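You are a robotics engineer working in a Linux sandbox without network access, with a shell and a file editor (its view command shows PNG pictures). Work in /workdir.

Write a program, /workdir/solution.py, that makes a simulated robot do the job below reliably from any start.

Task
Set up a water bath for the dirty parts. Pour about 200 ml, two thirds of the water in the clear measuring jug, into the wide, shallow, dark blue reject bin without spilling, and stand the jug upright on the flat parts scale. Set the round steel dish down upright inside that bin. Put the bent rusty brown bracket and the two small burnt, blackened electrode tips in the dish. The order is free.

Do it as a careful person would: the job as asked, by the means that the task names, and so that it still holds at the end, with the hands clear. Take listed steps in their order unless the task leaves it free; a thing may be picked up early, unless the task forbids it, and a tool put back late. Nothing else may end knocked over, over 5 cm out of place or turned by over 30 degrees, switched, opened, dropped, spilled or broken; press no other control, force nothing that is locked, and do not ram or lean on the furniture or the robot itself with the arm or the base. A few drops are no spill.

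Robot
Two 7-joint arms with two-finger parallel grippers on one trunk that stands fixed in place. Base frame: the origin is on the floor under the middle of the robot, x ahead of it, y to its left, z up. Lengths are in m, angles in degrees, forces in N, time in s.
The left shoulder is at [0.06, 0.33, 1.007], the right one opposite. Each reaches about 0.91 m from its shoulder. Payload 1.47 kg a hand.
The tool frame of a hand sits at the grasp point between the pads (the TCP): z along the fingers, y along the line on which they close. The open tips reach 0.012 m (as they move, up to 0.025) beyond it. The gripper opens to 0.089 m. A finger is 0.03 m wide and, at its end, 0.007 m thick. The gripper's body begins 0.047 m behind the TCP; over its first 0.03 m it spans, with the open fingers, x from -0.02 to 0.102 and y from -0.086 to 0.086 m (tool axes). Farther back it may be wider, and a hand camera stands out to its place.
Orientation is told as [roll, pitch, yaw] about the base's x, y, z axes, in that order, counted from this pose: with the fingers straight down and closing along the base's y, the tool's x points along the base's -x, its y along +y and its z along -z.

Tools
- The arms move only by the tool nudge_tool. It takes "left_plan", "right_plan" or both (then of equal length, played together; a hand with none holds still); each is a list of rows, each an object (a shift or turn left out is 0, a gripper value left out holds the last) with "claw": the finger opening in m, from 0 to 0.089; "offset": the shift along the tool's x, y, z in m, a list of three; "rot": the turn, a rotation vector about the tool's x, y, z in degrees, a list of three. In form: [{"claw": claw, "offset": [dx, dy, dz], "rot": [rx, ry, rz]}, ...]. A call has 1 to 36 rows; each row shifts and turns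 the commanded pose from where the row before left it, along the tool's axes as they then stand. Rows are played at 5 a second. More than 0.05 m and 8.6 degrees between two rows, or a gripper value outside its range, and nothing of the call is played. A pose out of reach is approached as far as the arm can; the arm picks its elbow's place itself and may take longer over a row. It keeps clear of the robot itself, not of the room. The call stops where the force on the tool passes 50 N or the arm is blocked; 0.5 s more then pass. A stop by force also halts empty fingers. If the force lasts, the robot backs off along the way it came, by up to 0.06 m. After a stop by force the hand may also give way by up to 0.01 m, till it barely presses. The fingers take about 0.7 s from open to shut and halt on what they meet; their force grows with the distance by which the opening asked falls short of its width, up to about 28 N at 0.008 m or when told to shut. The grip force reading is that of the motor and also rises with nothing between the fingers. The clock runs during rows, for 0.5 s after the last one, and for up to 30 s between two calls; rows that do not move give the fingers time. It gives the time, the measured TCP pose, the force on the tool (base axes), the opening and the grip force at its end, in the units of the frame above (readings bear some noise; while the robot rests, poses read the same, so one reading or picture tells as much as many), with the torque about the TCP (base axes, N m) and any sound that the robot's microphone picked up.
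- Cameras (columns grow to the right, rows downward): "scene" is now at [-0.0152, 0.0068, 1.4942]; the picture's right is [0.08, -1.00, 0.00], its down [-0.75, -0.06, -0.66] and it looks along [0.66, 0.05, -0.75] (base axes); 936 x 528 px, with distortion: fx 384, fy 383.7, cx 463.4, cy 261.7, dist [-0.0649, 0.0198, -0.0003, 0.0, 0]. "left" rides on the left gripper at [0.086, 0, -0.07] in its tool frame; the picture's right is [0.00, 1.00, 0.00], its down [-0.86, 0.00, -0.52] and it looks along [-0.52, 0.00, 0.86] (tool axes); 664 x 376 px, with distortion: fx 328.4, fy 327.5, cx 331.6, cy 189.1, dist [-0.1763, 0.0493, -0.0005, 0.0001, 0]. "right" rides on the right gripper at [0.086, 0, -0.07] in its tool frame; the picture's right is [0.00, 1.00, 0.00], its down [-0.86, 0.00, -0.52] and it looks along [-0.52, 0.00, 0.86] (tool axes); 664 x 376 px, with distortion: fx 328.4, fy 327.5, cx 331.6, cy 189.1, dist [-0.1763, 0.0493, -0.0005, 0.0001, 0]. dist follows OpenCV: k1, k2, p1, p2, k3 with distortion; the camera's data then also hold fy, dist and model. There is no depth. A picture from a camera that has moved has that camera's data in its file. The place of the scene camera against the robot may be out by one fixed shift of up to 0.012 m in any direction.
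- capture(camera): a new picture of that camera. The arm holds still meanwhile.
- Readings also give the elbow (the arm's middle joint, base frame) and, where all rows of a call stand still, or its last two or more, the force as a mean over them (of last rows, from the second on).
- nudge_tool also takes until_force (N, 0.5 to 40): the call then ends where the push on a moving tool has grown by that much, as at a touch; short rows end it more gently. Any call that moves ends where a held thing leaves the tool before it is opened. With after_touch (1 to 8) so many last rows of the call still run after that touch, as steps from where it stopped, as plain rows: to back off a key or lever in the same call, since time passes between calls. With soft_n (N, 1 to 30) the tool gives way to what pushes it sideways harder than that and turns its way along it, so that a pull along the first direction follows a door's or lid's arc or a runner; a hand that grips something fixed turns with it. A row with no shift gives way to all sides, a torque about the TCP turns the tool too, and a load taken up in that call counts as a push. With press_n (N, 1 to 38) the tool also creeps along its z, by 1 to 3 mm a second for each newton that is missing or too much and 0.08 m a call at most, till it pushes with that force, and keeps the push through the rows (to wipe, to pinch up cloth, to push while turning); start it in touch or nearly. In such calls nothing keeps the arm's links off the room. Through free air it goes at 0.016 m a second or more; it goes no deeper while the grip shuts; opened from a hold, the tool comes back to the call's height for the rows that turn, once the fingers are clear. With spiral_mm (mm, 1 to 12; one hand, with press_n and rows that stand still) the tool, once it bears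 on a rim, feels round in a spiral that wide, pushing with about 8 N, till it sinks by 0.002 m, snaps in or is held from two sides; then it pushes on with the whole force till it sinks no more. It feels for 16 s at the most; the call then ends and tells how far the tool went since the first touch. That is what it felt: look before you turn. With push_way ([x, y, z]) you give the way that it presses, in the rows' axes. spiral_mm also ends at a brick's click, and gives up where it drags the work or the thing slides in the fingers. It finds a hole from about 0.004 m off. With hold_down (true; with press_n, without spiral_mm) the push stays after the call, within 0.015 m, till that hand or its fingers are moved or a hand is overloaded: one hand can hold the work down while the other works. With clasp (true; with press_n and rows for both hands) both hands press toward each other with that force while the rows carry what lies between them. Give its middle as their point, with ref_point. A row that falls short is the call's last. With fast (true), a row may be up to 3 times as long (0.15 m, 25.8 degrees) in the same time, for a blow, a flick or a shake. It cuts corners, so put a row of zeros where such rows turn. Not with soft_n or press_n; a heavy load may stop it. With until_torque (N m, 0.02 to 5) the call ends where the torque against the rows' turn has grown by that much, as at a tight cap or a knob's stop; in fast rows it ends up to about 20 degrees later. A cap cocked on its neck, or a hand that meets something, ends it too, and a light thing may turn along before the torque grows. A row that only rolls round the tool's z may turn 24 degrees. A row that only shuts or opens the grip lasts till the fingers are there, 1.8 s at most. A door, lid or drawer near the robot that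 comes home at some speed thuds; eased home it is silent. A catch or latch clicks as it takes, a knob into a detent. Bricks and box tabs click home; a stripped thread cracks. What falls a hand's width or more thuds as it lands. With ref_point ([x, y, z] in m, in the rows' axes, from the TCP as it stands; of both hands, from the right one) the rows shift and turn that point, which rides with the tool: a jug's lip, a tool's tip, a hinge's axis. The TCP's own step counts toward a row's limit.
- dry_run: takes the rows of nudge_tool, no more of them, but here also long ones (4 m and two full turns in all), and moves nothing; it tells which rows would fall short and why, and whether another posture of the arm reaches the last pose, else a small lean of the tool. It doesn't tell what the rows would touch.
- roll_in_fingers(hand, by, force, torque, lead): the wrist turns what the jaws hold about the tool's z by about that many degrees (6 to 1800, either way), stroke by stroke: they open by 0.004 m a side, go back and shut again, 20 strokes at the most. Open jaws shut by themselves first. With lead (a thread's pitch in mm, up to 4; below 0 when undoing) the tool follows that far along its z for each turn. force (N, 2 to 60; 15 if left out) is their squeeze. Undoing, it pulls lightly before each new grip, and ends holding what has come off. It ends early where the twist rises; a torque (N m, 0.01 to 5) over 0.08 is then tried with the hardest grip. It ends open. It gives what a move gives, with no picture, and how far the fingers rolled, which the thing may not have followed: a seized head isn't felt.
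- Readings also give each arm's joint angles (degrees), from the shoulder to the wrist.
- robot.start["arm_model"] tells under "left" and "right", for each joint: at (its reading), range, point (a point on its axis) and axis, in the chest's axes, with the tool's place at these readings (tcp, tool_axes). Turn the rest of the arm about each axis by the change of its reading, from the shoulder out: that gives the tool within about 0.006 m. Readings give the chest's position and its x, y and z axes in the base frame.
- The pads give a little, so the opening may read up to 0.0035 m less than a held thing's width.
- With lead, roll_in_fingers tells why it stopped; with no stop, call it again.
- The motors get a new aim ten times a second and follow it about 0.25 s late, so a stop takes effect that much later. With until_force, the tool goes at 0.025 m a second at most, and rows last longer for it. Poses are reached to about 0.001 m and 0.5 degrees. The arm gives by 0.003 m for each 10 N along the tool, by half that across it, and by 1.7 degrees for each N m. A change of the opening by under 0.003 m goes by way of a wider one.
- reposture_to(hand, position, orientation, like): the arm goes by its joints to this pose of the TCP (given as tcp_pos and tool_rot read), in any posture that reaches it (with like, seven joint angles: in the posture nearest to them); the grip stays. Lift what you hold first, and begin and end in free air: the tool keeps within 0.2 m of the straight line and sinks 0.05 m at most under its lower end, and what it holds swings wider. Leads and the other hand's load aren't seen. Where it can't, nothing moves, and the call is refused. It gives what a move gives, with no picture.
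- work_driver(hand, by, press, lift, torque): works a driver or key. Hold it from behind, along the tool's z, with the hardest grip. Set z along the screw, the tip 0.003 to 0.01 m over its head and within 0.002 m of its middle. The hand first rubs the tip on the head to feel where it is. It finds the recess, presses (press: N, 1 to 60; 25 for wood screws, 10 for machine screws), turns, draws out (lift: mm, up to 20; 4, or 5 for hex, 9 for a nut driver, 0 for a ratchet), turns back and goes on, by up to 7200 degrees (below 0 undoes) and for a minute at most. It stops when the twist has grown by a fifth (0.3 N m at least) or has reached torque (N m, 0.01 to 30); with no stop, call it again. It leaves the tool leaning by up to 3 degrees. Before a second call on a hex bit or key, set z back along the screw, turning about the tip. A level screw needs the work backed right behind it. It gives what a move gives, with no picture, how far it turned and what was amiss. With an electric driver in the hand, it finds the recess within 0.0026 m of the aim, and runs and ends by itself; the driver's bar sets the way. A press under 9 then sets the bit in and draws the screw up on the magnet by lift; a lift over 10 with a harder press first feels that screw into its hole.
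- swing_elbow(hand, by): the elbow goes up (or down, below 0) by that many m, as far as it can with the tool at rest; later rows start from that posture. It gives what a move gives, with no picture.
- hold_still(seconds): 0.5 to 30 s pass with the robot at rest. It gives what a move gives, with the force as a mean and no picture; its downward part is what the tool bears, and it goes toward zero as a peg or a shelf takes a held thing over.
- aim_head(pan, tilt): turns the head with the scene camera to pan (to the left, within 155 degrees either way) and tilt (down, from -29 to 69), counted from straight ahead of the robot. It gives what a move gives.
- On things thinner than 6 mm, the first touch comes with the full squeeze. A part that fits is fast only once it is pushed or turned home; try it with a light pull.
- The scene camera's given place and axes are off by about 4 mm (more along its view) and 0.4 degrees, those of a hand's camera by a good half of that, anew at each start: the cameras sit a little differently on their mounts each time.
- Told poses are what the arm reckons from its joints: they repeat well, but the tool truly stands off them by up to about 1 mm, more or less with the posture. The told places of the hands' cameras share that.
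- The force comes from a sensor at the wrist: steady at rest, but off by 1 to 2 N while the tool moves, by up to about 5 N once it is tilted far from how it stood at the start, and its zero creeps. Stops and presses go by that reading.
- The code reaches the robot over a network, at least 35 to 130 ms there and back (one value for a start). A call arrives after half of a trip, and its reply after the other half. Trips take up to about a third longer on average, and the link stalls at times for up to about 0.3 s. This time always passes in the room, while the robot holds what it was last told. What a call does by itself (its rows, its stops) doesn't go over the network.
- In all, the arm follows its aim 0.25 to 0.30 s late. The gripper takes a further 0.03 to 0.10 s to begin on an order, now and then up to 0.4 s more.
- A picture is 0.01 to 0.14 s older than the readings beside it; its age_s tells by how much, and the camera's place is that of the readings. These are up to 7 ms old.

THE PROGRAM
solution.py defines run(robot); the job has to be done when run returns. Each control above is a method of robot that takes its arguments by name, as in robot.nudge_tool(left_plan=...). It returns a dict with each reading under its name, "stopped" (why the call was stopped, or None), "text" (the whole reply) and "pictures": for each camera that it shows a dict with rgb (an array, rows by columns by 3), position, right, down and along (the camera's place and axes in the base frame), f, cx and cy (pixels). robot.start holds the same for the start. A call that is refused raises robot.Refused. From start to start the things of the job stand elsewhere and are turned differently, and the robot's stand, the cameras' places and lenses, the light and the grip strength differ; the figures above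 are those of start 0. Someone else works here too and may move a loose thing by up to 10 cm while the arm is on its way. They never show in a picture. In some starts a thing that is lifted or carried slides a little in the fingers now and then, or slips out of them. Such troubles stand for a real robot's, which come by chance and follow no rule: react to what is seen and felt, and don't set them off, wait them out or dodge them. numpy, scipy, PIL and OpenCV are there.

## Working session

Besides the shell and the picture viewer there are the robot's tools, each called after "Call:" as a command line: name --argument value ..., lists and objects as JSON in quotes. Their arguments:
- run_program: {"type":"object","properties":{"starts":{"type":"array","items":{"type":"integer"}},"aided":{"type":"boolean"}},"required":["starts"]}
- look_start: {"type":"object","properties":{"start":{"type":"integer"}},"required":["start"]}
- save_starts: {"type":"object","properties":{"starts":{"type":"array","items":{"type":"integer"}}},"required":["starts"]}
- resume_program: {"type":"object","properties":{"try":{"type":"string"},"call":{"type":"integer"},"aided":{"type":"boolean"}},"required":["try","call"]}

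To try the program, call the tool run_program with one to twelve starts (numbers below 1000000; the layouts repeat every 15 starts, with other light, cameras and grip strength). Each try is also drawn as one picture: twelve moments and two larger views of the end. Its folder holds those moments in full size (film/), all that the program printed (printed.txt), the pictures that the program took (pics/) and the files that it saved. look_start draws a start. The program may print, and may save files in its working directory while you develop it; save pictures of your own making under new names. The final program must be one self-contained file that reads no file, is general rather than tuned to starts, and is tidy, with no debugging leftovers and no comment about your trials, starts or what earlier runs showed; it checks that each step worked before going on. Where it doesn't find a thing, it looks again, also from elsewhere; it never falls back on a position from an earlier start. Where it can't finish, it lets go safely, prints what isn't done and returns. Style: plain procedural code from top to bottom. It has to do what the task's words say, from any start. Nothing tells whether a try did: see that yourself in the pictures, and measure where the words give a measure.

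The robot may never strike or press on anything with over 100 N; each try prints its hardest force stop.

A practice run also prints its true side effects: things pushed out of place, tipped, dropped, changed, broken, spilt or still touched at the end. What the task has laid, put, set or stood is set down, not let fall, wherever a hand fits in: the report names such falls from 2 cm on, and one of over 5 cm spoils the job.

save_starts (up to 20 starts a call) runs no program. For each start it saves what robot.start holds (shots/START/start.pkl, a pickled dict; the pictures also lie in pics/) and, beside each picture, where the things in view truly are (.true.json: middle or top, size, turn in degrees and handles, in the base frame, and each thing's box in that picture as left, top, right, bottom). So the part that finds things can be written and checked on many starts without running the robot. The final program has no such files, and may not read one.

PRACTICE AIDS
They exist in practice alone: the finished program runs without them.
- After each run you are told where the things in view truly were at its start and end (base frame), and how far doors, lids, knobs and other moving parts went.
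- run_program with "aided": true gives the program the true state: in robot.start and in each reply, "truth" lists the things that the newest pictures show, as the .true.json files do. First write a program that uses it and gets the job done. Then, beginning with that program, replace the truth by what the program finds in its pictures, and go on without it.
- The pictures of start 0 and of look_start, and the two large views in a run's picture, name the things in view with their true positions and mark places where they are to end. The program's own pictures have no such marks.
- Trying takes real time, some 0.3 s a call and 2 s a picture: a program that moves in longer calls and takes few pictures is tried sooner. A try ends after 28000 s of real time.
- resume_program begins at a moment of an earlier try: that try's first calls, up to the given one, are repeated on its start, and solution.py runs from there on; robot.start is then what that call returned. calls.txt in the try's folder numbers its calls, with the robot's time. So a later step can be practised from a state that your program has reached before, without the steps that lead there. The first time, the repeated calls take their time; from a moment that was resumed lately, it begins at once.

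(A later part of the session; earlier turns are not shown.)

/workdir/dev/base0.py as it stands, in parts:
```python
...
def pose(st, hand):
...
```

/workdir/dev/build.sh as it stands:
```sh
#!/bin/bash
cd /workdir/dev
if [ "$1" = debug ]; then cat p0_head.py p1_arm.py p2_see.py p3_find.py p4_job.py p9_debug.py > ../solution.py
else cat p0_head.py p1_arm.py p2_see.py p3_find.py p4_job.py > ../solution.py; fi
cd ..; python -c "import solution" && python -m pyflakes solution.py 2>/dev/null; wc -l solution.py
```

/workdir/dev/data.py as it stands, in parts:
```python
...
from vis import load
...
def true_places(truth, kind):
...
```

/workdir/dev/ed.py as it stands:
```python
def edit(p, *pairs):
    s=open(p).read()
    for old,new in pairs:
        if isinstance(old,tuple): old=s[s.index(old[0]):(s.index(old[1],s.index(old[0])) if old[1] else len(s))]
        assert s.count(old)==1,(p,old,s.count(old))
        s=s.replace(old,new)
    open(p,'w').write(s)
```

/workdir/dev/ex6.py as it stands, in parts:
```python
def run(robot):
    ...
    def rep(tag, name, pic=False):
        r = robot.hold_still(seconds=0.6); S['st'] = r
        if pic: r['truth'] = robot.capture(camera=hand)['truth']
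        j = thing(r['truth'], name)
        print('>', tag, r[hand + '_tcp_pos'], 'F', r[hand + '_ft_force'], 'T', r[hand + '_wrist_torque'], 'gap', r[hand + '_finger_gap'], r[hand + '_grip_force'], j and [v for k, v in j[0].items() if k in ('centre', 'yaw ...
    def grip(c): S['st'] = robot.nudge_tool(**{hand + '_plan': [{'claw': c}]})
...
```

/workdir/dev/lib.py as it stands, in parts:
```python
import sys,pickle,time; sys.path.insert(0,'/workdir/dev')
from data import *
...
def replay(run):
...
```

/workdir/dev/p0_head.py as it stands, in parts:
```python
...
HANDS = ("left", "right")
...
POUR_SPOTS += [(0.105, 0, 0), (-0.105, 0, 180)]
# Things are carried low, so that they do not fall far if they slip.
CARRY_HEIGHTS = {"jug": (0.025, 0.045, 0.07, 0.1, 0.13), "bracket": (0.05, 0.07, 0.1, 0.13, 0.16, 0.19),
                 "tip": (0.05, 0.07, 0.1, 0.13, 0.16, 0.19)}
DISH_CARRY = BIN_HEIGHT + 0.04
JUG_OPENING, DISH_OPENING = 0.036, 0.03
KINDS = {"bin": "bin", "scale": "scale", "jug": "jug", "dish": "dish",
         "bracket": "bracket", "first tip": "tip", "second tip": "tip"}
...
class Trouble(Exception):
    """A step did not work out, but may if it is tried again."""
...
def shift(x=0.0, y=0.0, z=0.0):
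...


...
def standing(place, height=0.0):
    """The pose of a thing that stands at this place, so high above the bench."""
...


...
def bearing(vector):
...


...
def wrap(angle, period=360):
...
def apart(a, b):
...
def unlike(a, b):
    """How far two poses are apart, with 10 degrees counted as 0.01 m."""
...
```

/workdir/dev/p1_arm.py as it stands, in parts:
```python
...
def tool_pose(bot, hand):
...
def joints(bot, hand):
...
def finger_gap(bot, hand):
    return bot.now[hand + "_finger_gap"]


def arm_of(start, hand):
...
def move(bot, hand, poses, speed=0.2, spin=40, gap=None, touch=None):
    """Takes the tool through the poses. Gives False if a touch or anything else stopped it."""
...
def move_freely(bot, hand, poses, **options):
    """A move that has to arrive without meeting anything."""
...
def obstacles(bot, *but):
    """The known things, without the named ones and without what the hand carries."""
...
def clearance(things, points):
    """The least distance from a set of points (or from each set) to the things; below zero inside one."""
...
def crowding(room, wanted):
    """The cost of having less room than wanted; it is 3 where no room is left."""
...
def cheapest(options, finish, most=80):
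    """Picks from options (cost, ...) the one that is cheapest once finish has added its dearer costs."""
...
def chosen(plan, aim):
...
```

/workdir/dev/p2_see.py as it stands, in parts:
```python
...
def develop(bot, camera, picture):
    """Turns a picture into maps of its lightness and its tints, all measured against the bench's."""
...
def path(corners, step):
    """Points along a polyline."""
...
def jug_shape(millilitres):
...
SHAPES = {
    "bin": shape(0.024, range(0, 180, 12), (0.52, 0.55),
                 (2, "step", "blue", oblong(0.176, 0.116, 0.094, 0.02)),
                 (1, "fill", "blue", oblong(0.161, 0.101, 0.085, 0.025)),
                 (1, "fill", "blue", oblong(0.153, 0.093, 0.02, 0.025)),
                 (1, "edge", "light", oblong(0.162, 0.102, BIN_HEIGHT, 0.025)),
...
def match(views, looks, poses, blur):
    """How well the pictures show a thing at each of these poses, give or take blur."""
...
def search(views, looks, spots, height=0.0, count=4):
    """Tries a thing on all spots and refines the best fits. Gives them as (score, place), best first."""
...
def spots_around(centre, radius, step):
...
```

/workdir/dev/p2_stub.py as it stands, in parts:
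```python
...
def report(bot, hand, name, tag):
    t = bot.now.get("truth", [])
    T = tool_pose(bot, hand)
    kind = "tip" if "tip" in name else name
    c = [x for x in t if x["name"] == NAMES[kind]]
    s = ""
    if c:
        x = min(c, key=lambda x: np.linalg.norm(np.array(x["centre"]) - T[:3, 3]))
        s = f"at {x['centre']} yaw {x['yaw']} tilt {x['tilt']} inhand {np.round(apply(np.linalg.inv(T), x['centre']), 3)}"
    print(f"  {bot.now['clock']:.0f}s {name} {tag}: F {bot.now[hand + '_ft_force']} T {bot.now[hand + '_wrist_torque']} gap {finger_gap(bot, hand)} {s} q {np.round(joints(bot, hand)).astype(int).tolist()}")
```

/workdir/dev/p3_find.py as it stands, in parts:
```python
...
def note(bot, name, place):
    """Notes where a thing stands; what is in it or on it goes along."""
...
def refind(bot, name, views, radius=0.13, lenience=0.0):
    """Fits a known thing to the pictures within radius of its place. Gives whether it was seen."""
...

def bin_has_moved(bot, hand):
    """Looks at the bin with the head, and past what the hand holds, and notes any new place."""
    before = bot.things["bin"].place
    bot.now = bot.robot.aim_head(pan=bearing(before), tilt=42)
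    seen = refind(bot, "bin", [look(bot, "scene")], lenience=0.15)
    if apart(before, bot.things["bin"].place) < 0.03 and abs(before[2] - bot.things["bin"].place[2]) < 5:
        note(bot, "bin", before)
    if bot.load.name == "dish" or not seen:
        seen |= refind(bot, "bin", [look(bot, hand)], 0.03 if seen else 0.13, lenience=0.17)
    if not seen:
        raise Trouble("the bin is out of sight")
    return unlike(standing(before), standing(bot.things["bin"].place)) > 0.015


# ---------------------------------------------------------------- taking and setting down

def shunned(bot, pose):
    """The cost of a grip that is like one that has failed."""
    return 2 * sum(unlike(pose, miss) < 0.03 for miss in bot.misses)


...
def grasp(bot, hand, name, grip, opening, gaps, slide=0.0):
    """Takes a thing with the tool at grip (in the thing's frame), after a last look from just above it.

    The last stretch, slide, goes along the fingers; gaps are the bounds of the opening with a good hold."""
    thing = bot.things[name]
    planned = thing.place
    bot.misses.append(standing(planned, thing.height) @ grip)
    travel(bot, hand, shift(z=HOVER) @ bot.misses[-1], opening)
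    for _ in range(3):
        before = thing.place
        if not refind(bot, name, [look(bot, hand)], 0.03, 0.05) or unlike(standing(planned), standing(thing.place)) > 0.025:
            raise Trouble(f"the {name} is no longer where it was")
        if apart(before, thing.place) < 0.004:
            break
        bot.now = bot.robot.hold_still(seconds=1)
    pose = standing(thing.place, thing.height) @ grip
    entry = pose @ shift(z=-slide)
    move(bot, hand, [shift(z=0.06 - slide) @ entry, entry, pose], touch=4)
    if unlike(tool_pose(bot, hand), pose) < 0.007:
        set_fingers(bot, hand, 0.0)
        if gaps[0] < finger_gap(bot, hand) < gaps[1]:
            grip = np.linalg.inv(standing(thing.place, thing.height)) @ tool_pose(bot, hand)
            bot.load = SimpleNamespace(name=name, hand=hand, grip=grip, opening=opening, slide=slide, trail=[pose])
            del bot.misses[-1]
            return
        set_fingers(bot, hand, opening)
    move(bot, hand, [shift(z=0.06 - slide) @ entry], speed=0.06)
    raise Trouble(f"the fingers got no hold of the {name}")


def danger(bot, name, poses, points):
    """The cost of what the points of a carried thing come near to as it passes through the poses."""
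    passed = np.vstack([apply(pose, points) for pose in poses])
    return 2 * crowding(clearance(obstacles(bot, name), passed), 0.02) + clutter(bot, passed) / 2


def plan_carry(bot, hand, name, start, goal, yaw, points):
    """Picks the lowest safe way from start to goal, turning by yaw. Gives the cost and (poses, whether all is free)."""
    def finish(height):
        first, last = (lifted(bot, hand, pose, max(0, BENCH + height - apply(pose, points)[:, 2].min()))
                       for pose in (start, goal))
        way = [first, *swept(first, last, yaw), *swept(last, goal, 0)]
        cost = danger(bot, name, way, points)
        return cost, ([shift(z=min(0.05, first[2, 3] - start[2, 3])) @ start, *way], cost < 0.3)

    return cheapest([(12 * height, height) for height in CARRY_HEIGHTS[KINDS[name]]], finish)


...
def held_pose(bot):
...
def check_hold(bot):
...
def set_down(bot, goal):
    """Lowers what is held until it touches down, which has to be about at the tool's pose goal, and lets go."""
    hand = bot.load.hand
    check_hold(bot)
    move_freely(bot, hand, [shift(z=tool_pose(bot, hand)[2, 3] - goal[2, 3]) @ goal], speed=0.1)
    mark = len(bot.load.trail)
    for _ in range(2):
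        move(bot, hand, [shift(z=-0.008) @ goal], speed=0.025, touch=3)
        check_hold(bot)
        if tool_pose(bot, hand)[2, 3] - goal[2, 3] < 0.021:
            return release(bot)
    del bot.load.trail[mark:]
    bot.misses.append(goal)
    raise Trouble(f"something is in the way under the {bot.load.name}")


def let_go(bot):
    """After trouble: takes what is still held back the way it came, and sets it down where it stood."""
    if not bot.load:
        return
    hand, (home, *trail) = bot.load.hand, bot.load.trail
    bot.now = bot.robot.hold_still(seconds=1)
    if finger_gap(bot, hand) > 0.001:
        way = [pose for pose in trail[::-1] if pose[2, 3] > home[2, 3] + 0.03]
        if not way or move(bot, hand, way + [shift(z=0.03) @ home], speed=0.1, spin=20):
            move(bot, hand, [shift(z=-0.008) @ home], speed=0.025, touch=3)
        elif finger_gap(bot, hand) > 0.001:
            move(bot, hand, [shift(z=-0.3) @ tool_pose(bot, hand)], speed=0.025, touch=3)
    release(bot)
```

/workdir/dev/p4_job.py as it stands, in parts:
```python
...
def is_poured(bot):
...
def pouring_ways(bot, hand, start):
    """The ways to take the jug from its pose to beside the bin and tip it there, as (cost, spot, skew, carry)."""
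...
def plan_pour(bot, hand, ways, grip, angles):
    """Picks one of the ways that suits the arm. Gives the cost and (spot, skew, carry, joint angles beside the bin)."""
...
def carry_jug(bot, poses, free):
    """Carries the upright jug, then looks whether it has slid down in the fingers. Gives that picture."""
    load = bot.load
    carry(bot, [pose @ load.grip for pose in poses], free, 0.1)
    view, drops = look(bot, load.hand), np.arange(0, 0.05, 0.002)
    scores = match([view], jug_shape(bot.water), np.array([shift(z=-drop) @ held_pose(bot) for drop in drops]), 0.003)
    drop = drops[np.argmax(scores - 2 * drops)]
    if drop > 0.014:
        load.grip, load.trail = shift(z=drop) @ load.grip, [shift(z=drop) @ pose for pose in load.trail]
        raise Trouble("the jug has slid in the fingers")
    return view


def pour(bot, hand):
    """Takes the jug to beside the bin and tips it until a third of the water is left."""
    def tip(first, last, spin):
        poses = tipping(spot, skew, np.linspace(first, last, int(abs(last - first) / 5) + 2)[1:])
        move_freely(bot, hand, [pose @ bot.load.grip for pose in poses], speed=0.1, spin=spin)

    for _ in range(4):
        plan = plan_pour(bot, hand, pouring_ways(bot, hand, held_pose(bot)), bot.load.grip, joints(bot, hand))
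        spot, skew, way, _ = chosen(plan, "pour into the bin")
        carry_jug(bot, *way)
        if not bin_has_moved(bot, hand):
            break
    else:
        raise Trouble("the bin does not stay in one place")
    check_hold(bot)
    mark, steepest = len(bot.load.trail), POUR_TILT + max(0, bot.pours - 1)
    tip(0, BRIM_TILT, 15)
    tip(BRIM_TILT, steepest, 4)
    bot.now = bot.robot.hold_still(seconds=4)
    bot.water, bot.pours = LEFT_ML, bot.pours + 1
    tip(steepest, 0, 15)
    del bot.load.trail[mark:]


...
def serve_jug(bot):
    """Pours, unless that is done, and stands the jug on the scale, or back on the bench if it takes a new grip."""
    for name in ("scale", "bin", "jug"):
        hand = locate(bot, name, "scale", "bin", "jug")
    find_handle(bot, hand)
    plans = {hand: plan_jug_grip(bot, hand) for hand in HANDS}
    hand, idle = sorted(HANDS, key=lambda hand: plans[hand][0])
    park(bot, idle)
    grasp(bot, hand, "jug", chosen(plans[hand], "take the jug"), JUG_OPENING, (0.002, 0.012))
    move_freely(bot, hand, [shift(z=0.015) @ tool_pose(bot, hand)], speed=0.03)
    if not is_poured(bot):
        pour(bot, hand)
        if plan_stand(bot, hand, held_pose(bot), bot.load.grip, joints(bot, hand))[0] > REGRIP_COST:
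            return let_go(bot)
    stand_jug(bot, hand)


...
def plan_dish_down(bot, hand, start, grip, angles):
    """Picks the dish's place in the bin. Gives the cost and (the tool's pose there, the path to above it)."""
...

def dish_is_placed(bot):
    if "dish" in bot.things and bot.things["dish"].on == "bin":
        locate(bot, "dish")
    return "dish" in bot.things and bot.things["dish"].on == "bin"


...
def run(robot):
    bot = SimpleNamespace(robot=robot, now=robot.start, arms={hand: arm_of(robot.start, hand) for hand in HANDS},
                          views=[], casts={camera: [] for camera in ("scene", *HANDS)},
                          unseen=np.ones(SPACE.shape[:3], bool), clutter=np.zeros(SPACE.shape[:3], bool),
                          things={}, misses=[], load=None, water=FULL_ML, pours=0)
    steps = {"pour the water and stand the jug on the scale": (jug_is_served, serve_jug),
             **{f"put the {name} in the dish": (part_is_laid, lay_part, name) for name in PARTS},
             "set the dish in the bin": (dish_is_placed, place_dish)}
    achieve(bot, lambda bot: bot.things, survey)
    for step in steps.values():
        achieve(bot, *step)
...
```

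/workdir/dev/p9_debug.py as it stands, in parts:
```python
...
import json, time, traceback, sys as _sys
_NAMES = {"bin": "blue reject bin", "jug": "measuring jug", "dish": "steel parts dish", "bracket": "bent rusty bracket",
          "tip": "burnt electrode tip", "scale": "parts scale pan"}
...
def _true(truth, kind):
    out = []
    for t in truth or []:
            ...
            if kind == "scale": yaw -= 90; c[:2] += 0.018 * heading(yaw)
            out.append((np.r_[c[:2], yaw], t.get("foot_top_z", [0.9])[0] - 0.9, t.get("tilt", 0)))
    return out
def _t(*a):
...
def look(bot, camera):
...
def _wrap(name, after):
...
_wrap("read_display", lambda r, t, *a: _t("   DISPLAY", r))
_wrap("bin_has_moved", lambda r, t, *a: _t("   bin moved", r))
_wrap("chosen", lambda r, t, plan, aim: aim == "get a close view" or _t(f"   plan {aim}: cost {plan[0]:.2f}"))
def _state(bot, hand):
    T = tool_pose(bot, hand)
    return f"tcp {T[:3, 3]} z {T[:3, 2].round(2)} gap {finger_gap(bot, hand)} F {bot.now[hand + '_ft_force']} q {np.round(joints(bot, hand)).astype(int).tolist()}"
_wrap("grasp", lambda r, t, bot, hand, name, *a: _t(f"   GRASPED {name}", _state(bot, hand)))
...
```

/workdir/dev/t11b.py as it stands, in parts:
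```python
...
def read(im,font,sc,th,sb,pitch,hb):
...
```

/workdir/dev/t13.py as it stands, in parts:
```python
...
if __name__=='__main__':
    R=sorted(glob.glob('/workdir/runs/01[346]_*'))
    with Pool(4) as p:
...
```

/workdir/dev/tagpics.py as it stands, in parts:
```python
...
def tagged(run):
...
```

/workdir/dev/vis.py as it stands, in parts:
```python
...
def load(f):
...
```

View /workdir/m.png

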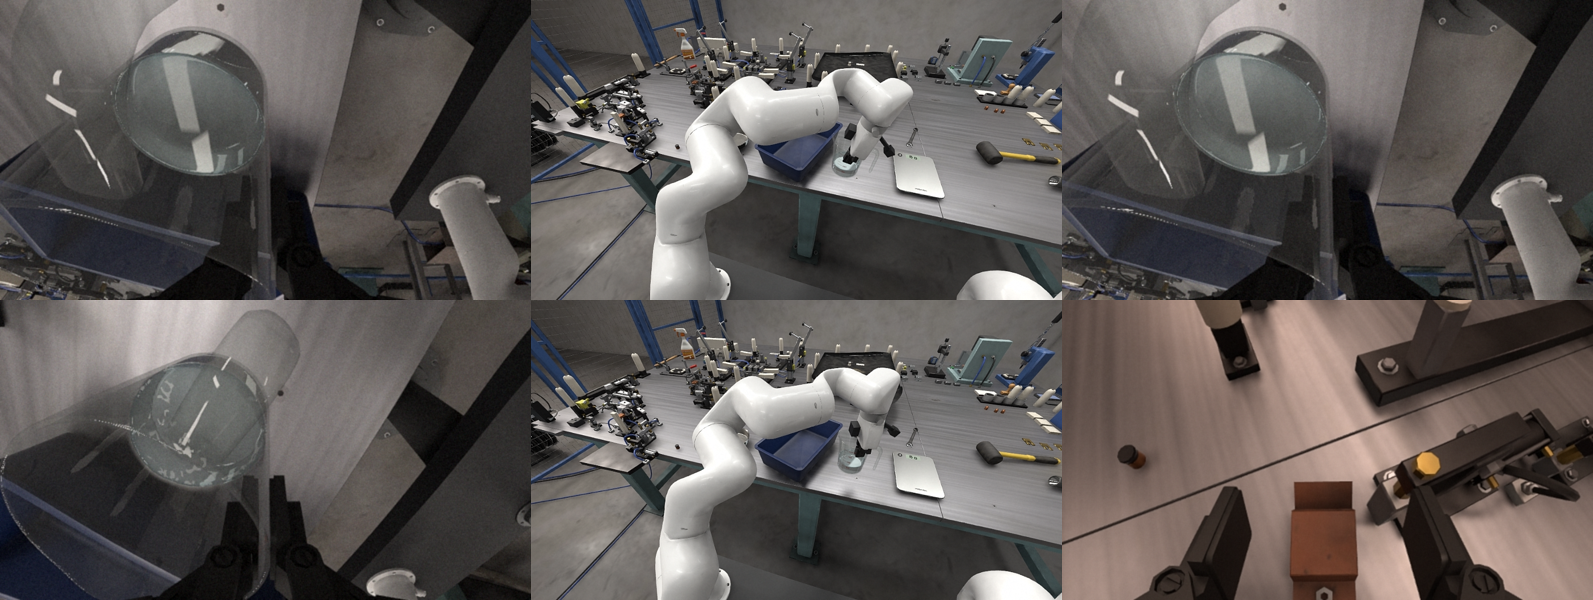

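```bash
cd /workdir/runs; sed -n 25,36p 020_start39/trace.txt | cut -c1-200; sed -n 55,66p 020_start39/trace.txt | cut -c1-200; cat > /tmp/slide.py <<'E'
import sys; sys.path.insert(0,'/workdir/dev')
from lib import *
import glob
for run in sorted(glob.glob('/workdir/runs/'+sys.argv[1])):
    for k,(bot,v,l) in enumerate(replay(run)):
        if l['load']!='jug' or l['camera']=='scene': continue
        held=tool_pose(bot,l['camera'])@np.linalg.inv(np.array(l['grip']))
        if held[2,2]<0.99: continue
        t=[t for t in l['truth'] if t['name']=='measuring jug']
        drops=np.arange(-0.02,0.05,0.002)
        s=match([v],jug_shape(l['water']),np.array([held@shift(z=-d) for d in drops]),0.003)
        h=l['camera']
        print(run[-11:],k,l['water'],'est %.3f score %.2f'%(drops[s.argmax()],s.max()),'at0 %.2f'%s[10],'true',t and (round(held[2,3]-np.mean(t[0]['foot_top_z'])+0.0725,4),t[0]['foot_top_z'],t[0]['tilt']), l['now'][h+'_finger_gap'],l['now'][h+'_grip_force'],l['now'][h+'_ft_force'],l['now'][h+'_wrist_torque'])
E
python /tmp/slide.py '020_*'
```

```text
  71.4    plan take the jug: cost 3.47
  79.8    move  off [-0.001 -0.    -0.001] tcp [ 0.554 -0.06   1.083] z [ 0.25 -0.1  -0.96] gap 0.0356 F [0.4, -0.4, 0.0] q [36, 19, 4, 79, -7, 68, -145]
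  79.8 look #8 left grasp<outer
  79.8    refind jug True [  0.552  -0.12  152.   ] on bench err 5mm yaw 0 | 0.61@0 0.60@1 0.60@1 0.60@1 0.0s
  81.6 look #9 left grasp<outer
  81.6    refind jug True [  0.552  -0.12  152.   ] on bench err 4mm yaw 0 | 0.60@0 0.60@0 0.60@0 0.60@0 0.0s
  85.2    move  off [ 0.001 -0.    -0.   ] tcp [ 0.561 -0.063  1.019] z [ 0.24 -0.11 -0.96] gap 0.0356 F [0.5, -0.6, -0.1] q [36, 20, 5, 87, -7, 58, -145]
  86.4    shut 0.0059
  86.4    GRASPED jug tcp [ 0.56  -0.064  1.019] z [ 0.24 -0.11 -0.96] gap 0.0059 F [0.1, -1.6, 0.0] q [36, 20, 5, 87, -7, 58, -145]
  87.8    plan pour into the bin: cost 0.82
  87.8    carry jug free True height 0.025 to [   0.545   -0.024 -109.5  ]
  93.8 look #10 left carry_jug<carry_jug
 137.6    handle [  0.56   -0.108 184.   ] err 2mm yaw 1
 150.8    plan take the jug: cost 3.22
 158.3    move  off [0.    0.001 0.001] tcp [ 0.521 -0.066  1.085] z [ 0.05 -0.05 -1.  ] gap 0.036 F [0.1, 0.0, 0.0] q [39, 25, 3, 66, -1, 85, -95]
 158.3 look #18 left grasp<outer
 158.3    refind jug True [  0.565  -0.107 184.   ] on bench err 4mm yaw 1 | 0.58@0 0.57@1 0.57@1 0.57@1 0.0s
 160.1 look #19 left grasp<outer
 160.1    refind jug True [  0.565  -0.106 184.   ] on bench err 3mm yaw 1 | 0.61@0 0.61@0 0.61@0 0.61@0 0.0s
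 163.8    move  off [-0.    -0.001 -0.   ] tcp [ 0.525 -0.066  1.019] z [ 0.05 -0.04 -1.  ] gap 0.036 F [0.2, -0.1, 0.0] q [38, 24, 3, 78, -1, 75, -95]
 164.9    shut 0.0056
 164.9    GRASPED jug tcp [ 0.525 -0.066  1.019] z [ 0.05 -0.05 -1.  ] gap 0.0056 F [0.3, 0.1, -0.1] q [38, 24, 3, 78, -1, 75, -95]
 166.1    plan pour into the bin: cost 0.66
 166.1    carry jug free True height 0.025 to [   0.583   -0.037 -109.5  ]
020_start39 10 300 est -0.008 score 0.38 at0 0.15 true (np.float64(-0.0002), [0.923, 1.073], 2) 0.0059 24.4 [-0.3, 0.5, -4.2] [-0.02, 0.21, 0.0]
020_start39 12 300 est -0.008 score 0.39 at0 0.13 true (np.float64(-0.001), [0.923, 1.074], 2) 0.0059 25.3 [-0.5, 0.0, -4.5] [-0.01, 0.18, -0.02]
020_start39 20 300 est 0.008 score 0.52 at0 0.30 true (np.float64(0.015), [0.907, 1.057], 1) 0.0053 23.7 [0.4, -0.5, -4.6] [-0.03, 0.25, 0.0]
020_start39 29 100 est -0.010 score 0.46 at0 0.34 true (np.float64(0.0007), [0.952, 1.099], 1) 0.0053 23.7 [0.0, 0.6, -3.2] [-0.02, 0.13, 0.0]
020_start39 38 135 est -0.000 score 0.48 at0 0.48 true (np.float64(-0.0005), [0.925, 1.073], 1) 0.0076 24.6 [-0.8, 1.1, -4.3] [-0.31, -0.1, -0.06]
020_start39 40 100 est -0.000 score 0.45 at0 0.45 true (np.float64(0.0039), [0.947, 1.095], 1) 0.0073 25.2 [-0.7, 0.9, -3.8] [-0.25, -0.11, -0.05]
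020_start46 9 300 est -0.000 score 0.31 at0 0.31 true (np.float64(-0.0002), [0.924, 1.071], 0) 0.0078 28.0 [1.1, 0.9, -4.0] [-0.21, 0.41, -0.07]
020_start46 11 100 est -0.000 score 0.41 at0 0.41 true (np.float64(0.0028), [0.946, 1.096], 2) 0.0078 27.9 [1.2, 0.3, -2.0] [-0.12, 0.3, -0.06]
020_start52 10 300 est 0.002 score 0.54 at0 0.53 true (np.float64(0.0006), [0.924, 1.071], 1) 0.006 20.5 [-0.2, 0.0, -4.4] [-0.15, 0.16, 0.0]
020_start52 12 100 est 0.006 score 0.63 at0 0.56 true (np.float64(0.0009), [0.95, 1.096], 0) 0.006 20.8 [-0.3, 0.3, -2.4] [-0.12, 0.05, -0.01]
020_start55 10 300 est -0.006 score 0.52 at0 0.44 true (np.float64(0.0006), [0.925, 1.071], 0) 0.0056 27.4 [0.0, 0.4, -4.8] [-0.07, -0.25, 0.0]
020_start55 12 100 est -0.004 score 0.49 at0 0.48 true (np.float64(-0.0001), [0.951, 1.098], 1) 0.0056 27.3 [0.0, 0.4, -3.0] [0.03, -0.1, 0.0]
020_start59 9 300 est -0.002 score 0.48 at0 0.44 true (np.float64(0.0034), [0.921, 1.067], 0) 0.0059 27.6 [0.1, -0.1, -4.3] [-0.18, 0.15, 0.0]
020_start59 11 100 est 0.008 score 0.52 at0 0.37 true (np.float64(0.0088), [0.942, 1.09], 1) 0.0055 27.1 [-0.1, 0.0, -2.4] [-0.07, 0.11, 0.0]
020_start79 9 300 est -0.006 score 0.44 at0 0.37 true (np.float64(-0.0002), [0.924, 1.072], 1) 0.0077 28.1 [0.2, 0.1, -5.1] [-0.24, 0.08, 0.0]
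020_start79 11 100 est -0.000 score 0.58 at0 0.58 true (np.float64(0.0052), [0.944, 1.095], 2) 0.0077 28.4 [0.0, -0.1, -3.2] [-0.12, 0.02, 0.02]
```

```bash
cd /workdir/dev; cat > /tmp/e.py <<'E'
import sys; sys.path.insert(0,'/workdir/dev')
from ed import edit
edit('p0_head.py',
 (("# Things are carried low", "DISH_CARRY ="), '''# Things are carried low, so that they do not fall far if they slip: the least height, and the cost of a metre more.
CARRY = {"jug": (0.025, 15), "bracket": (0.05, 6), "tip": (0.05, 6)}
'''))
edit('p3_find.py',
 ('''    return cheapest([(12 * height, height) for height in CARRY_HEIGHTS[KINDS[name]]], finish)''',
  '''    least, rate = CARRY[KINDS[name]]
    return cheapest([(rate * more, least + more) for more in (0, 0.025, 0.05, 0.08, 0.11, 0.14)], finish)'''),
 ('''    seen = refind(bot, "bin", [look(bot, "scene")], lenience=0.15)
''','''    views = [look(bot, "scene")]
    seen = refind(bot, "bin", views, lenience=0.15) or refind(bot, "bin", views, 0.01, lenience=0.3)
'''),
 ('''    """The cost of a grip that is like one that has failed."""
    return 2 * sum(unlike(pose, miss) < 0.03 for miss in bot.misses)''','''    """The cost of a pose that is like one that has been tried before."""
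    return 2 * sum(unlike(pose, other) < 0.03 for other in bot.tried)'''),
 ("bot.misses.append(standing(planned","bot.tried.append(standing(planned"),
 ("@ bot.misses[-1], opening","@ bot.tried[-1], opening"),
 ("            del bot.misses[-1]\n",""),
 ("bot.misses.append(goal)","bot.tried.append(goal)"),
 ('''"""After trouble: takes what''','''"""Takes what'''),
 ('''        way = [pose for pose in trail[::-1] if pose[2, 3] > home[2, 3] + 0.03]
        if not way or move(bot, hand, way + [shift(z=0.03) @ home], speed=0.1, spin=20):
''','''        way = [shift(z=max(0, home[2, 3] + 0.025 - pose[2, 3])) @ pose for pose in trail[::-1]]
        if not way or move(bot, hand, way, speed=0.1, spin=20):
'''))
edit('p4_job.py',("if drop > 0.014:","if drop > 0.011:"),("misses=[]","tried=[]"))
edit('t2.py',("misses=[]","tried=[]"))
E
python /tmp/e.py && ./build.sh debug; grep -n "misses" p[0-4]_{head,arm,see,find,job}.py 2>/dev/null; python t12.py | grep -v NONE | cut -c1-150; grep -h -A1 "scene bin_has" ../runs/020_*/trace.txt | grep refind | cut -c1-140
```

```text
1485 solution.py
0 r 0.85 pour 0.54 h 0.025 True spot [ -0.04   -0.045 -90.   ] skew 15 room 0.023 strain 0.00 | stand 0.00 h 0.025 True 2.7s
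1 l 1.01 pour 0.71 h 0.025 True spot [  0.08   -0.045 -90.   ] skew -15 room 0.023 strain 0.00 | stand 0.00 h 0.025 True 3.4s
2 l 8.58 pour 2.39 h 0.075 False spot [ 0.105 -0.     0.   ] skew 15 room 0.023 strain 0.00 | stand inf h -0.900 None 0.6s
2 r 1.34 pour 0.84 h 0.025 True spot [ 0.08   0.045 90.   ] skew 15 room 0.023 strain 0.00 | stand 0.00 h 0.025 True 4.0s
3 r 0.45 pour 0.45 h 0.025 True spot [ -0.04   -0.045 -90.   ] skew 15 room 0.023 strain 0.00 | stand 0.00 h 0.025 True 2.1s
4 l 3.60 pour 0.80 h 0.025 True spot [ 0.08   0.045 90.   ] skew 15 room 0.023 strain 0.08 | stand inf h -0.900 None 0.9s
4 r 2.23 pour 1.93 h 0.025 True spot [ 0.08   0.045 90.   ] skew 30 room 0.020 strain 0.21 | stand 0.00 h 0.025 True 1.9s
5 l 4.26 pour 0.76 h 0.025 True spot [ -0.08   -0.045 -90.   ] skew -30 room 0.020 strain 0.00 | stand inf h -0.900 None 0.7s
5 r 1.04 pour 0.54 h 0.025 True spot [ -0.08   -0.045 -90.   ] skew 15 room 0.023 strain 0.00 | stand 0.00 h 0.025 True 5.5s
6 l 17.40 pour 12.51 h 0.105 False spot [0.105 0.    0.   ] skew -30 room 0.001 strain 0.11 | stand inf h -0.900 None 0.9s
6 r 0.87 pour 0.71 h 0.025 True spot [ -0.105   0.    180.   ] skew 30 room 0.020 strain 0.00 | stand 0.00 h 0.025 True 3.4s
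7 r 0.46 pour 0.46 h 0.025 True spot [0.105 0.    0.   ] skew 0 room 0.026 strain 0.00 | stand 0.00 h 0.025 True 2.8s
8 r 0.50 pour 0.49 h 0.025 True spot [0.105 0.    0.   ] skew 15 room 0.023 strain 0.00 | stand 0.00 h 0.025 True 1.6s
9 l 3.18 pour 0.52 h 0.025 True spot [  0.     -0.045 -90.   ] skew 0 room 0.026 strain 0.00 | stand inf h -0.900 None 2.1s
9 r 4.42 pour 2.62 h 0.135 True spot [ -0.105   0.    180.   ] skew -15 room 0.023 strain 0.00 | stand 1.65 h 0.135 True 6.1s
10 r 1.03 pour 0.89 h 0.025 True spot [ 0.     0.045 90.   ] skew 0 room 0.026 strain 0.00 | stand 0.13 h 0.025 True 4.5s
11 r 0.33 pour 0.33 h 0.025 True spot [ -0.08   -0.045 -90.   ] skew 15 room 0.023 strain 0.00 | stand 0.00 h 0.025 True 1.2s
12 l 3.21 pour 0.41 h 0.025 True spot [ 0.105  0.    -0.   ] skew 0 room 0.026 strain 0.02 | stand inf h -0.900 None 2.5s
12 r 0.86 pour 0.62 h 0.025 True spot [ 0.105  0.    -0.   ] skew 30 room 0.020 strain 0.00 | stand 0.09 h 0.025 True 3.1s
13 r 1.01 pour 0.46 h 0.025 True spot [ -0.105   0.    180.   ] skew 0 room 0.026 strain 0.00 | stand 0.37 h 0.025 False 4.4s
14 l 5.62 pour 2.32 h 0.135 True spot [  0.04   -0.045 -90.   ] skew 15 room 0.023 strain 0.00 | stand inf h -0.900 None 1.6s
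14 r 1.96 pour 0.75 h 0.025 True spot [0.105 0.    0.   ] skew 15 room 0.023 strain 0.00 | stand 0.07 h 0.025 True 3.4s
  95.5    refind bin False [  0.615   0.174 -19.5  ] on bench err 1mm yaw 0 | 0.34@82 0.32@2 0.31@5 0.28@55 0.1s
 172.2    refind bin True [  0.621   0.173 -18.75 ] on bench err 6mm yaw 1 | 0.43@0 0.43@1 0.37@47 0.36@87 0.1s
 321.1    refind bin True [  0.622   0.174 -18.375] on bench err 6mm yaw 2 | 0.77@0 0.77@1 0.74@6 0.53@44 0.1s
 560.6    refind bin True [  0.621   0.174 -19.5  ] on bench err 5mm yaw 0 | 0.63@0 0.63@1 0.44@32 0.43@46 0.1s
  78.7    refind bin True [ 0.409  0.483 65.625] on bench err 23mm yaw 1 | 0.80@0 0.67@54 0.60@91 0.48@57 0.2s
 340.2    refind bin True [ 0.407  0.487 67.5  ] on bench err 22mm yaw 2 | 0.43@0 0.37@87 0.35@50 0.35@93 0.1s
  88.2    refind bin True [ 0.518  0.053 90.   ] on bench err 7mm yaw 0 | 0.79@0 0.64@8 0.37@81 0.33@86 0.2s
 417.8    refind bin True [ 0.517  0.052 90.375] on bench err 5mm yaw 0 | 0.66@0 0.50@51 0.47@83 0.47@83 0.1s
  90.6    refind bin True [ 0.515 -0.137 14.25 ] on bench err 5mm yaw -1 | 0.78@0 0.66@1 0.63@20 0.57@41 0.2s
 347.0    refind bin True [ 0.519 -0.136 13.875] on bench err 8mm yaw -1 | 0.65@0 0.56@4 0.50@35 0.43@26 0.1s
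  81.5    refind bin True [  0.569   0.154 112.5  ] on bench err 6mm yaw 0 | 0.78@0 0.63@10 0.45@54 0.41@46 0.2s
 373.7    refind bin True [  0.566   0.152 111.75 ] on bench err 8mm yaw -0 | 0.71@0 0.47@105 0.41@75 0.37@60 0.1s
  77.6    refind bin True [  0.69    0.229 178.875] on bench err 11mm yaw -0 | 0.82@0 0.82@0 0.59@70 0.59@70 0.2s
 349.5    refind bin True [  0.689   0.228 178.125] on bench err 10mm yaw -1 | 0.73@0 0.73@0 0.58@71 0.58@70 0.1s
```

```bash
cd /workdir/runs; for r in 01[1-6]_* 020_*; do [ -f $r/trace.txt ] && echo -n "$(echo $r | sed 's/_start/:/')=$(grep -A1 'scene bin_has' $r/trace.txt | grep refind | sed -E 's/.*err ([0-9]+)mm.*/\1/' | tr '\n' ',') "; done; echo; grep "refind bin\|survey bin" 020_start46/trace.txt 016_start46/trace.txt 012_start31/trace.txt | cut -c1-170
```

```text
011:22=6,6, 011:23=10,12, 012:15=8,4,4, 012:22=6,6, 012:24=19,18, 012:25=2,4, 012:26=18,16, 012:27=11,11, 012:29=9,7, 012:31=8,10, 013:22=6,6, 013:27=11,12, 013:30=12,16, 013:32=20,8, 013:33=7,8, 013:34=61,10,63,8,11,8, 013:35=17,23, 013:36=14,18, 014:28=4,5, 014:37=17,16,16, 014:38=17,15, 014:39=181,4,5, 014:40=5,6, 014:41=5,5, 014:42=6,8, 014:49=3,7, 016:39=5, 016:45=9, 016:46= 016:47=3, 016:48=7, 016:50=3, 016:52= 016:64=10, 020:39=1,6,6,5, 020:46=23,22, 020:52=7,5, 020:55=5,8, 020:59=6,8, 020:79=11,10, 
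020_start46/trace.txt:  14.7    survey bin [ 0.411  0.492 65.25 ] 12.3s
020_start46/trace.txt:  37.2    refind bin True [ 0.429  0.498 65.25 ] on bench err 2mm yaw 0 | 0.89@0 0.64@27 0.60@53 0.42@86 0.1s
020_start46/trace.txt:  78.7    refind bin True [ 0.409  0.483 65.625] on bench err 23mm yaw 1 | 0.80@0 0.67@54 0.60@91 0.48@57 0.2s
020_start46/trace.txt: 311.9    refind bin True [ 0.429  0.497 65.25 ] on bench err 2mm yaw 0 | 0.87@0 0.65@14 0.49@98 0.42@85 0.1s
020_start46/trace.txt: 340.2    refind bin True [ 0.407  0.487 67.5  ] on bench err 22mm yaw 2 | 0.43@0 0.37@87 0.35@50 0.35@93 0.1s
020_start46/trace.txt: 340.2    refind bin True [ 0.426  0.493 65.25 ] on bench err 4mm yaw 0 | 0.61@0 0.22@59 0.22@59 0.22@59 0.1s
016_start46/trace.txt:  14.6    survey bin [ 0.411  0.492 65.25 ] 12.7s
016_start46/trace.txt:  37.7    refind bin True [ 0.429  0.498 65.25 ] on bench err 2mm yaw 0 | 0.88@0 0.65@27 0.60@53 0.43@86 0.1s
012_start31/trace.txt:  14.6    survey bin [ 0.429  0.506 65.25 ] 10.0s
012_start31/trace.txt:  32.5    refind bin True [ 0.427  0.492 65.625] on bench err 2mm yaw -0 | 0.85@0 0.56@26 0.54@32 0.33@15 0.1s
012_start31/trace.txt:  66.7    refind bin True [ 0.419  0.495 65.25 ] on bench err 8mm yaw -1 | 0.60@0 0.45@54 0.34@122 0.18@77 0.1s
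012_start31/trace.txt: 223.2    refind bin True [ 0.428  0.494 66.   ] on bench err 2mm yaw 0 | 0.85@0 0.59@20 0.47@55 0.33@86 0.1s
012_start31/trace.txt: 247.5    refind bin True [ 0.417  0.498 64.5  ] on bench err 10mm yaw -2 | 0.37@0 0.36@55 0.28@119 0.22@139 0.1s
012_start31/trace.txt: 247.5    refind bin True [ 0.423  0.495 66.   ] on bench err 3mm yaw 0 | 0.46@0 0.10@24 0.10@24 0.10@24 0.1s
```

```bash
cd /workdir/runs; grep -l "bin moved True" 01*/trace.txt 02*/trace.txt; for r in 014_* 020_*; do echo -n "$r "; grep -A3 'scene bin_has' $r/trace.txt | grep refind | tail -2 | sed -E 's/.*refind bin (True|False).*err ([0-9]+)mm.*\| ([0-9.]+@[0-9]+ [0-9.]+@[0-9]+).*/\1 \2mm \3;/' | tr '\n' ' '; echo; done
```

```text
013_start34/trace.txt
014_start39/trace.txt
014_start28 True 5mm 0.65@0 0.51@56; True 2mm 0.55@0 0.24@56; 
014_start37 True 16mm 0.60@0 0.45@85; True 2mm 0.58@0 0.33@73; 
014_start38 True 15mm 0.54@0 0.45@57; True 3mm 0.59@0 0.37@77; 
014_start39 True 5mm 0.60@0 0.52@6; True 7mm 0.60@0 0.39@1; 
014_start40 True 6mm 0.67@0 0.55@5; True 2mm 0.53@0 0.53@0; 
014_start41 True 5mm 0.65@0 0.65@2; True 8mm 0.56@0 0.56@0; 
014_start42 True 8mm 0.60@0 0.43@38; True 3mm 0.47@0 0.15@41; 
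014_start49 True 7mm 0.70@0 0.70@0; True 3mm 0.46@0 0.46@0; 
020_start39 True 5mm 0.63@0 0.63@1; True 8mm 0.51@0 0.51@0; 
020_start46 True 22mm 0.43@0 0.37@87; True 4mm 0.61@0 0.22@59; 
020_start52 True 5mm 0.66@0 0.50@51; True 3mm 0.56@0 0.26@60; 
020_start55 True 8mm 0.65@0 0.56@4; True 1mm 0.61@0 0.61@1; 
020_start59 True 8mm 0.71@0 0.47@105; True 3mm 0.60@0 0.37@65; 
020_start79 True 10mm 0.73@0 0.73@0; True 3mm 0.62@0 0.62@0; 
```

```bash
cd /workdir/dev; cat > /tmp/b.py <<'E'
import sys; sys.path.insert(0,'/workdir/dev')
from t2 import *
for run in sorted(glob.glob('/workdir/runs/01[34]_*')+glob.glob('/workdir/runs/020_*')):
    T=tagged(run); n=int(run.split('start')[-1])%15
    st=pickle.load(open(f'/workdir/shots/{n}/start.pkl','rb'))
    bot=SimpleNamespace(now=None,load=None,things={},views=[],casts=defaultdict(list),arms={h:arm_of(st,h) for h in HANDS})
    tp=None
    for f,l in T:
        c=true_places(l['truth'],'bin'); tp=c[0][0] if c else tp
        if l['camera']=='scene': continue
        bot.now=l['now']
        held=l['load']=='dish'
        if held:
            g=l.get('grip')
            if g is None: continue
            bot.load=SimpleNamespace(name='dish',hand=l['camera'],grip=np.array(g))
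        else: bot.load=None
        if not held and len(bot.casts[l['camera']])>6: continue
        v=develop(bot,l['camera'],load(f))
        if held:
            F=search([v],SHAPES['bin'],spots_around(tp,0.13,0.024),0,6)
            print(run[-11:],' '.join(f"{s:.2f}@{1000*apart(p,tp):.0f}/{wrap(p[2]-tp[2],180):.0f}" for s,p in F[:4]))
E
python /tmp/b.py; ls /workdir/runs/013_start34; python - <<'E'
import json
L=json.load(open('/workdir/runs/014_start28/log.json')); print(L[-3].keys())
E
```

```text
calls.txt
film
film.png
log.json
pics
printed.txt
solution.py
trace.txt
dict_keys(['camera', 'tag', 'truth', 'water', 'load', 'now'])Traceback (most recent call last):
  File "/tmp/b.py", line 19, in <module>
    v=develop(bot,l['camera'],load(f))
  File "p2_see", line 50, in develop
  File "p2_see", line 33, in robot_mask
NameError: name 'held_pose' is not defined
```

```bash
cd /workdir/dev; sed -i 's/^for run in sorted(glob.glob(.\/workdir\/runs\/01\[34\]_\*.)/import lib; lib.held_pose=held_pose\nfor run in sorted(glob.glob("\/workdir\/runs\/01[34]_*")/' /tmp/b.py; python - <<'E'
s=open('/tmp/b.py').read()
s=s.replace("""            if g is None: continue
""","""            if g is None:
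                d=true_places(l['truth'],'dish')
                if not d: continue
                g=np.linalg.inv(standing(d[0][0],d[0][1]))@tool_pose(bot,l['camera'])
""")
open('/tmp/b.py','w').write(s)
E
python /tmp/b.py
```

```text
013_start22 0.54@1/0 0.50@85/-90 0.50@85/90 0.47@58/0
013_start27 0.46@1/1 0.34@82/-89 0.28@58/4 0.22@81/86
013_start30 0.54@3/-1 0.54@4/-1 0.41@82/-90 0.41@61/-2
013_start32 0.51@3/-0 0.42@87/-90 0.39@74/0 0.36@64/-90
013_start33 0.53@4/0 0.53@4/0 0.39@72/-1 0.39@88/89
013_start34 0.59@3/0 0.59@3/0 0.48@84/89 0.47@69/0
013_start35 0.58@2/-0 0.58@1/-1 0.53@84/90 0.47@62/-1
013_start36 0.57@3/-0 0.47@87/90 0.47@89/90 0.36@89/-90
014_start28 0.52@2/-0 0.41@89/88 0.41@79/-0 0.40@89/89
014_start37 0.56@2/0 0.51@85/-89 0.51@85/-89 0.40@81/0
014_start38 0.55@3/0 0.50@88/-90 0.50@88/-90 0.47@64/0
014_start39 0.63@7/0 0.55@83/90 0.50@52/1 0.41@48/-0
014_start39 0.59@5/1 0.52@83/-90 0.47@57/1 0.32@70/90
014_start40 0.50@2/0 0.41@87/-89 0.40@16/-1 0.39@74/0
014_start41 0.56@8/1 0.56@8/1 0.46@91/-89 0.45@76/1
014_start42 0.47@1/1 0.35@80/89 0.35@79/89 0.30@15/-6
014_start49 0.46@3/1 0.46@4/1 0.34@87/-88 0.24@87/86
020_start39 0.51@8/1 0.51@8/1 0.38@78/-88 0.37@47/1
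020_start46 0.61@4/-0 0.54@83/-90 0.51@84/-88 0.49@52/-0
020_start52 0.56@3/-1 0.43@61/-0 0.43@88/89 0.42@88/89
020_start55 0.61@0/0 0.48@55/0 0.47@85/-89 0.44@3/-4
020_start59 0.60@3/0 0.52@87/-90 0.42@79/0 0.36@62/90
020_start79 0.62@2/0 0.62@3/-0 0.51@88/90 0.50@67/0
```

```bash
cd /workdir/dev; cat > /tmp/e.py <<'E'
import sys; sys.path.insert(0,'/workdir/dev')
from ed import edit
edit('p3_find.py',
 (("def bin_has_moved(", "# ---------------------------------------------------------------- taking and"), '''def check_bin(bot):
    """Looks with the head whether the bin is still in its place. A doubt that a close look has settled is not raised again."""
    before = bot.things["bin"].place
    bot.now = bot.robot.aim_head(pan=bearing(before), tilt=42)
    views = [look(bot, "scene")]
    seen = refind(bot, "bin", views, lenience=0.15) or refind(bot, "bin", views, 0.01, lenience=0.3)
    sighted = standing(bot.things["bin"].place)
    doubtful = not seen or unlike(standing(before), sighted) > 0.032
    if doubtful and all(unlike(sighted, doubt) > 0.015 for doubt in bot.doubts):
        bot.doubts.append(sighted)
        raise Trouble("the bin seems to have been moved")
    note(bot, "bin", before)


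'''),
 ("return 2 * crowding(clearance(obstacles(bot, name), passed), 0.02)","return 4 * crowding(clearance(obstacles(bot, name), passed), 0.02)"))
edit('p4_job.py',
 (('''    for _ in range(4):
        plan = plan_pour(''','''    check_hold(bot)
    mark, steepest'''),'''    plan = plan_pour(bot, hand, pouring_ways(bot, hand, held_pose(bot)), bot.load.grip, joints(bot, hand))
    spot, skew, way, _ = chosen(plan, "pour into the bin")
    carry_jug(bot, *way)
    check_bin(bot)
'''),
 ('''    move_freely(bot, hand, [shift(z=0.015) @ tool_pose(bot, hand)], speed=0.03)
    if not is_poured(bot):''','''    check_bin(bot)
    move_freely(bot, hand, [shift(z=0.015) @ tool_pose(bot, hand)], speed=0.03)
    if not is_poured(bot):'''),
 (('''    for _ in range(4):
        plan = plan_dish_down(''','''def dish_is_placed'''),'''    goal, path = chosen(plan_dish_down(bot, hand, held_pose(bot), bot.load.grip, joints(bot, hand)), "reach into the bin")
    move_freely(bot, hand, path, speed=0.12, spin=30)
    check_bin(bot)
    set_down(bot, goal)


'''),
 ("tried=[]","tried=[], doubts=[]"))
edit('p9_debug.py',('''_wrap("bin_has_moved", lambda r, t, *a: _t("   bin moved", r))
''',''))
E
python /tmp/e.py && ./build.sh debug; python t12.py | grep -v NONE | cut -c1-150 | grep "^13\|^10"
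```

```text
1477 solution.py
10 r 1.03 pour 0.89 h 0.025 True spot [ 0.     0.045 90.   ] skew 0 room 0.026 strain 0.00 | stand 0.13 h 0.025 True 3.7s
13 r 1.01 pour 0.46 h 0.025 True spot [ -0.105   0.    180.   ] skew 0 room 0.026 strain 0.00 | stand 0.38 h 0.050 True 4.2s
```

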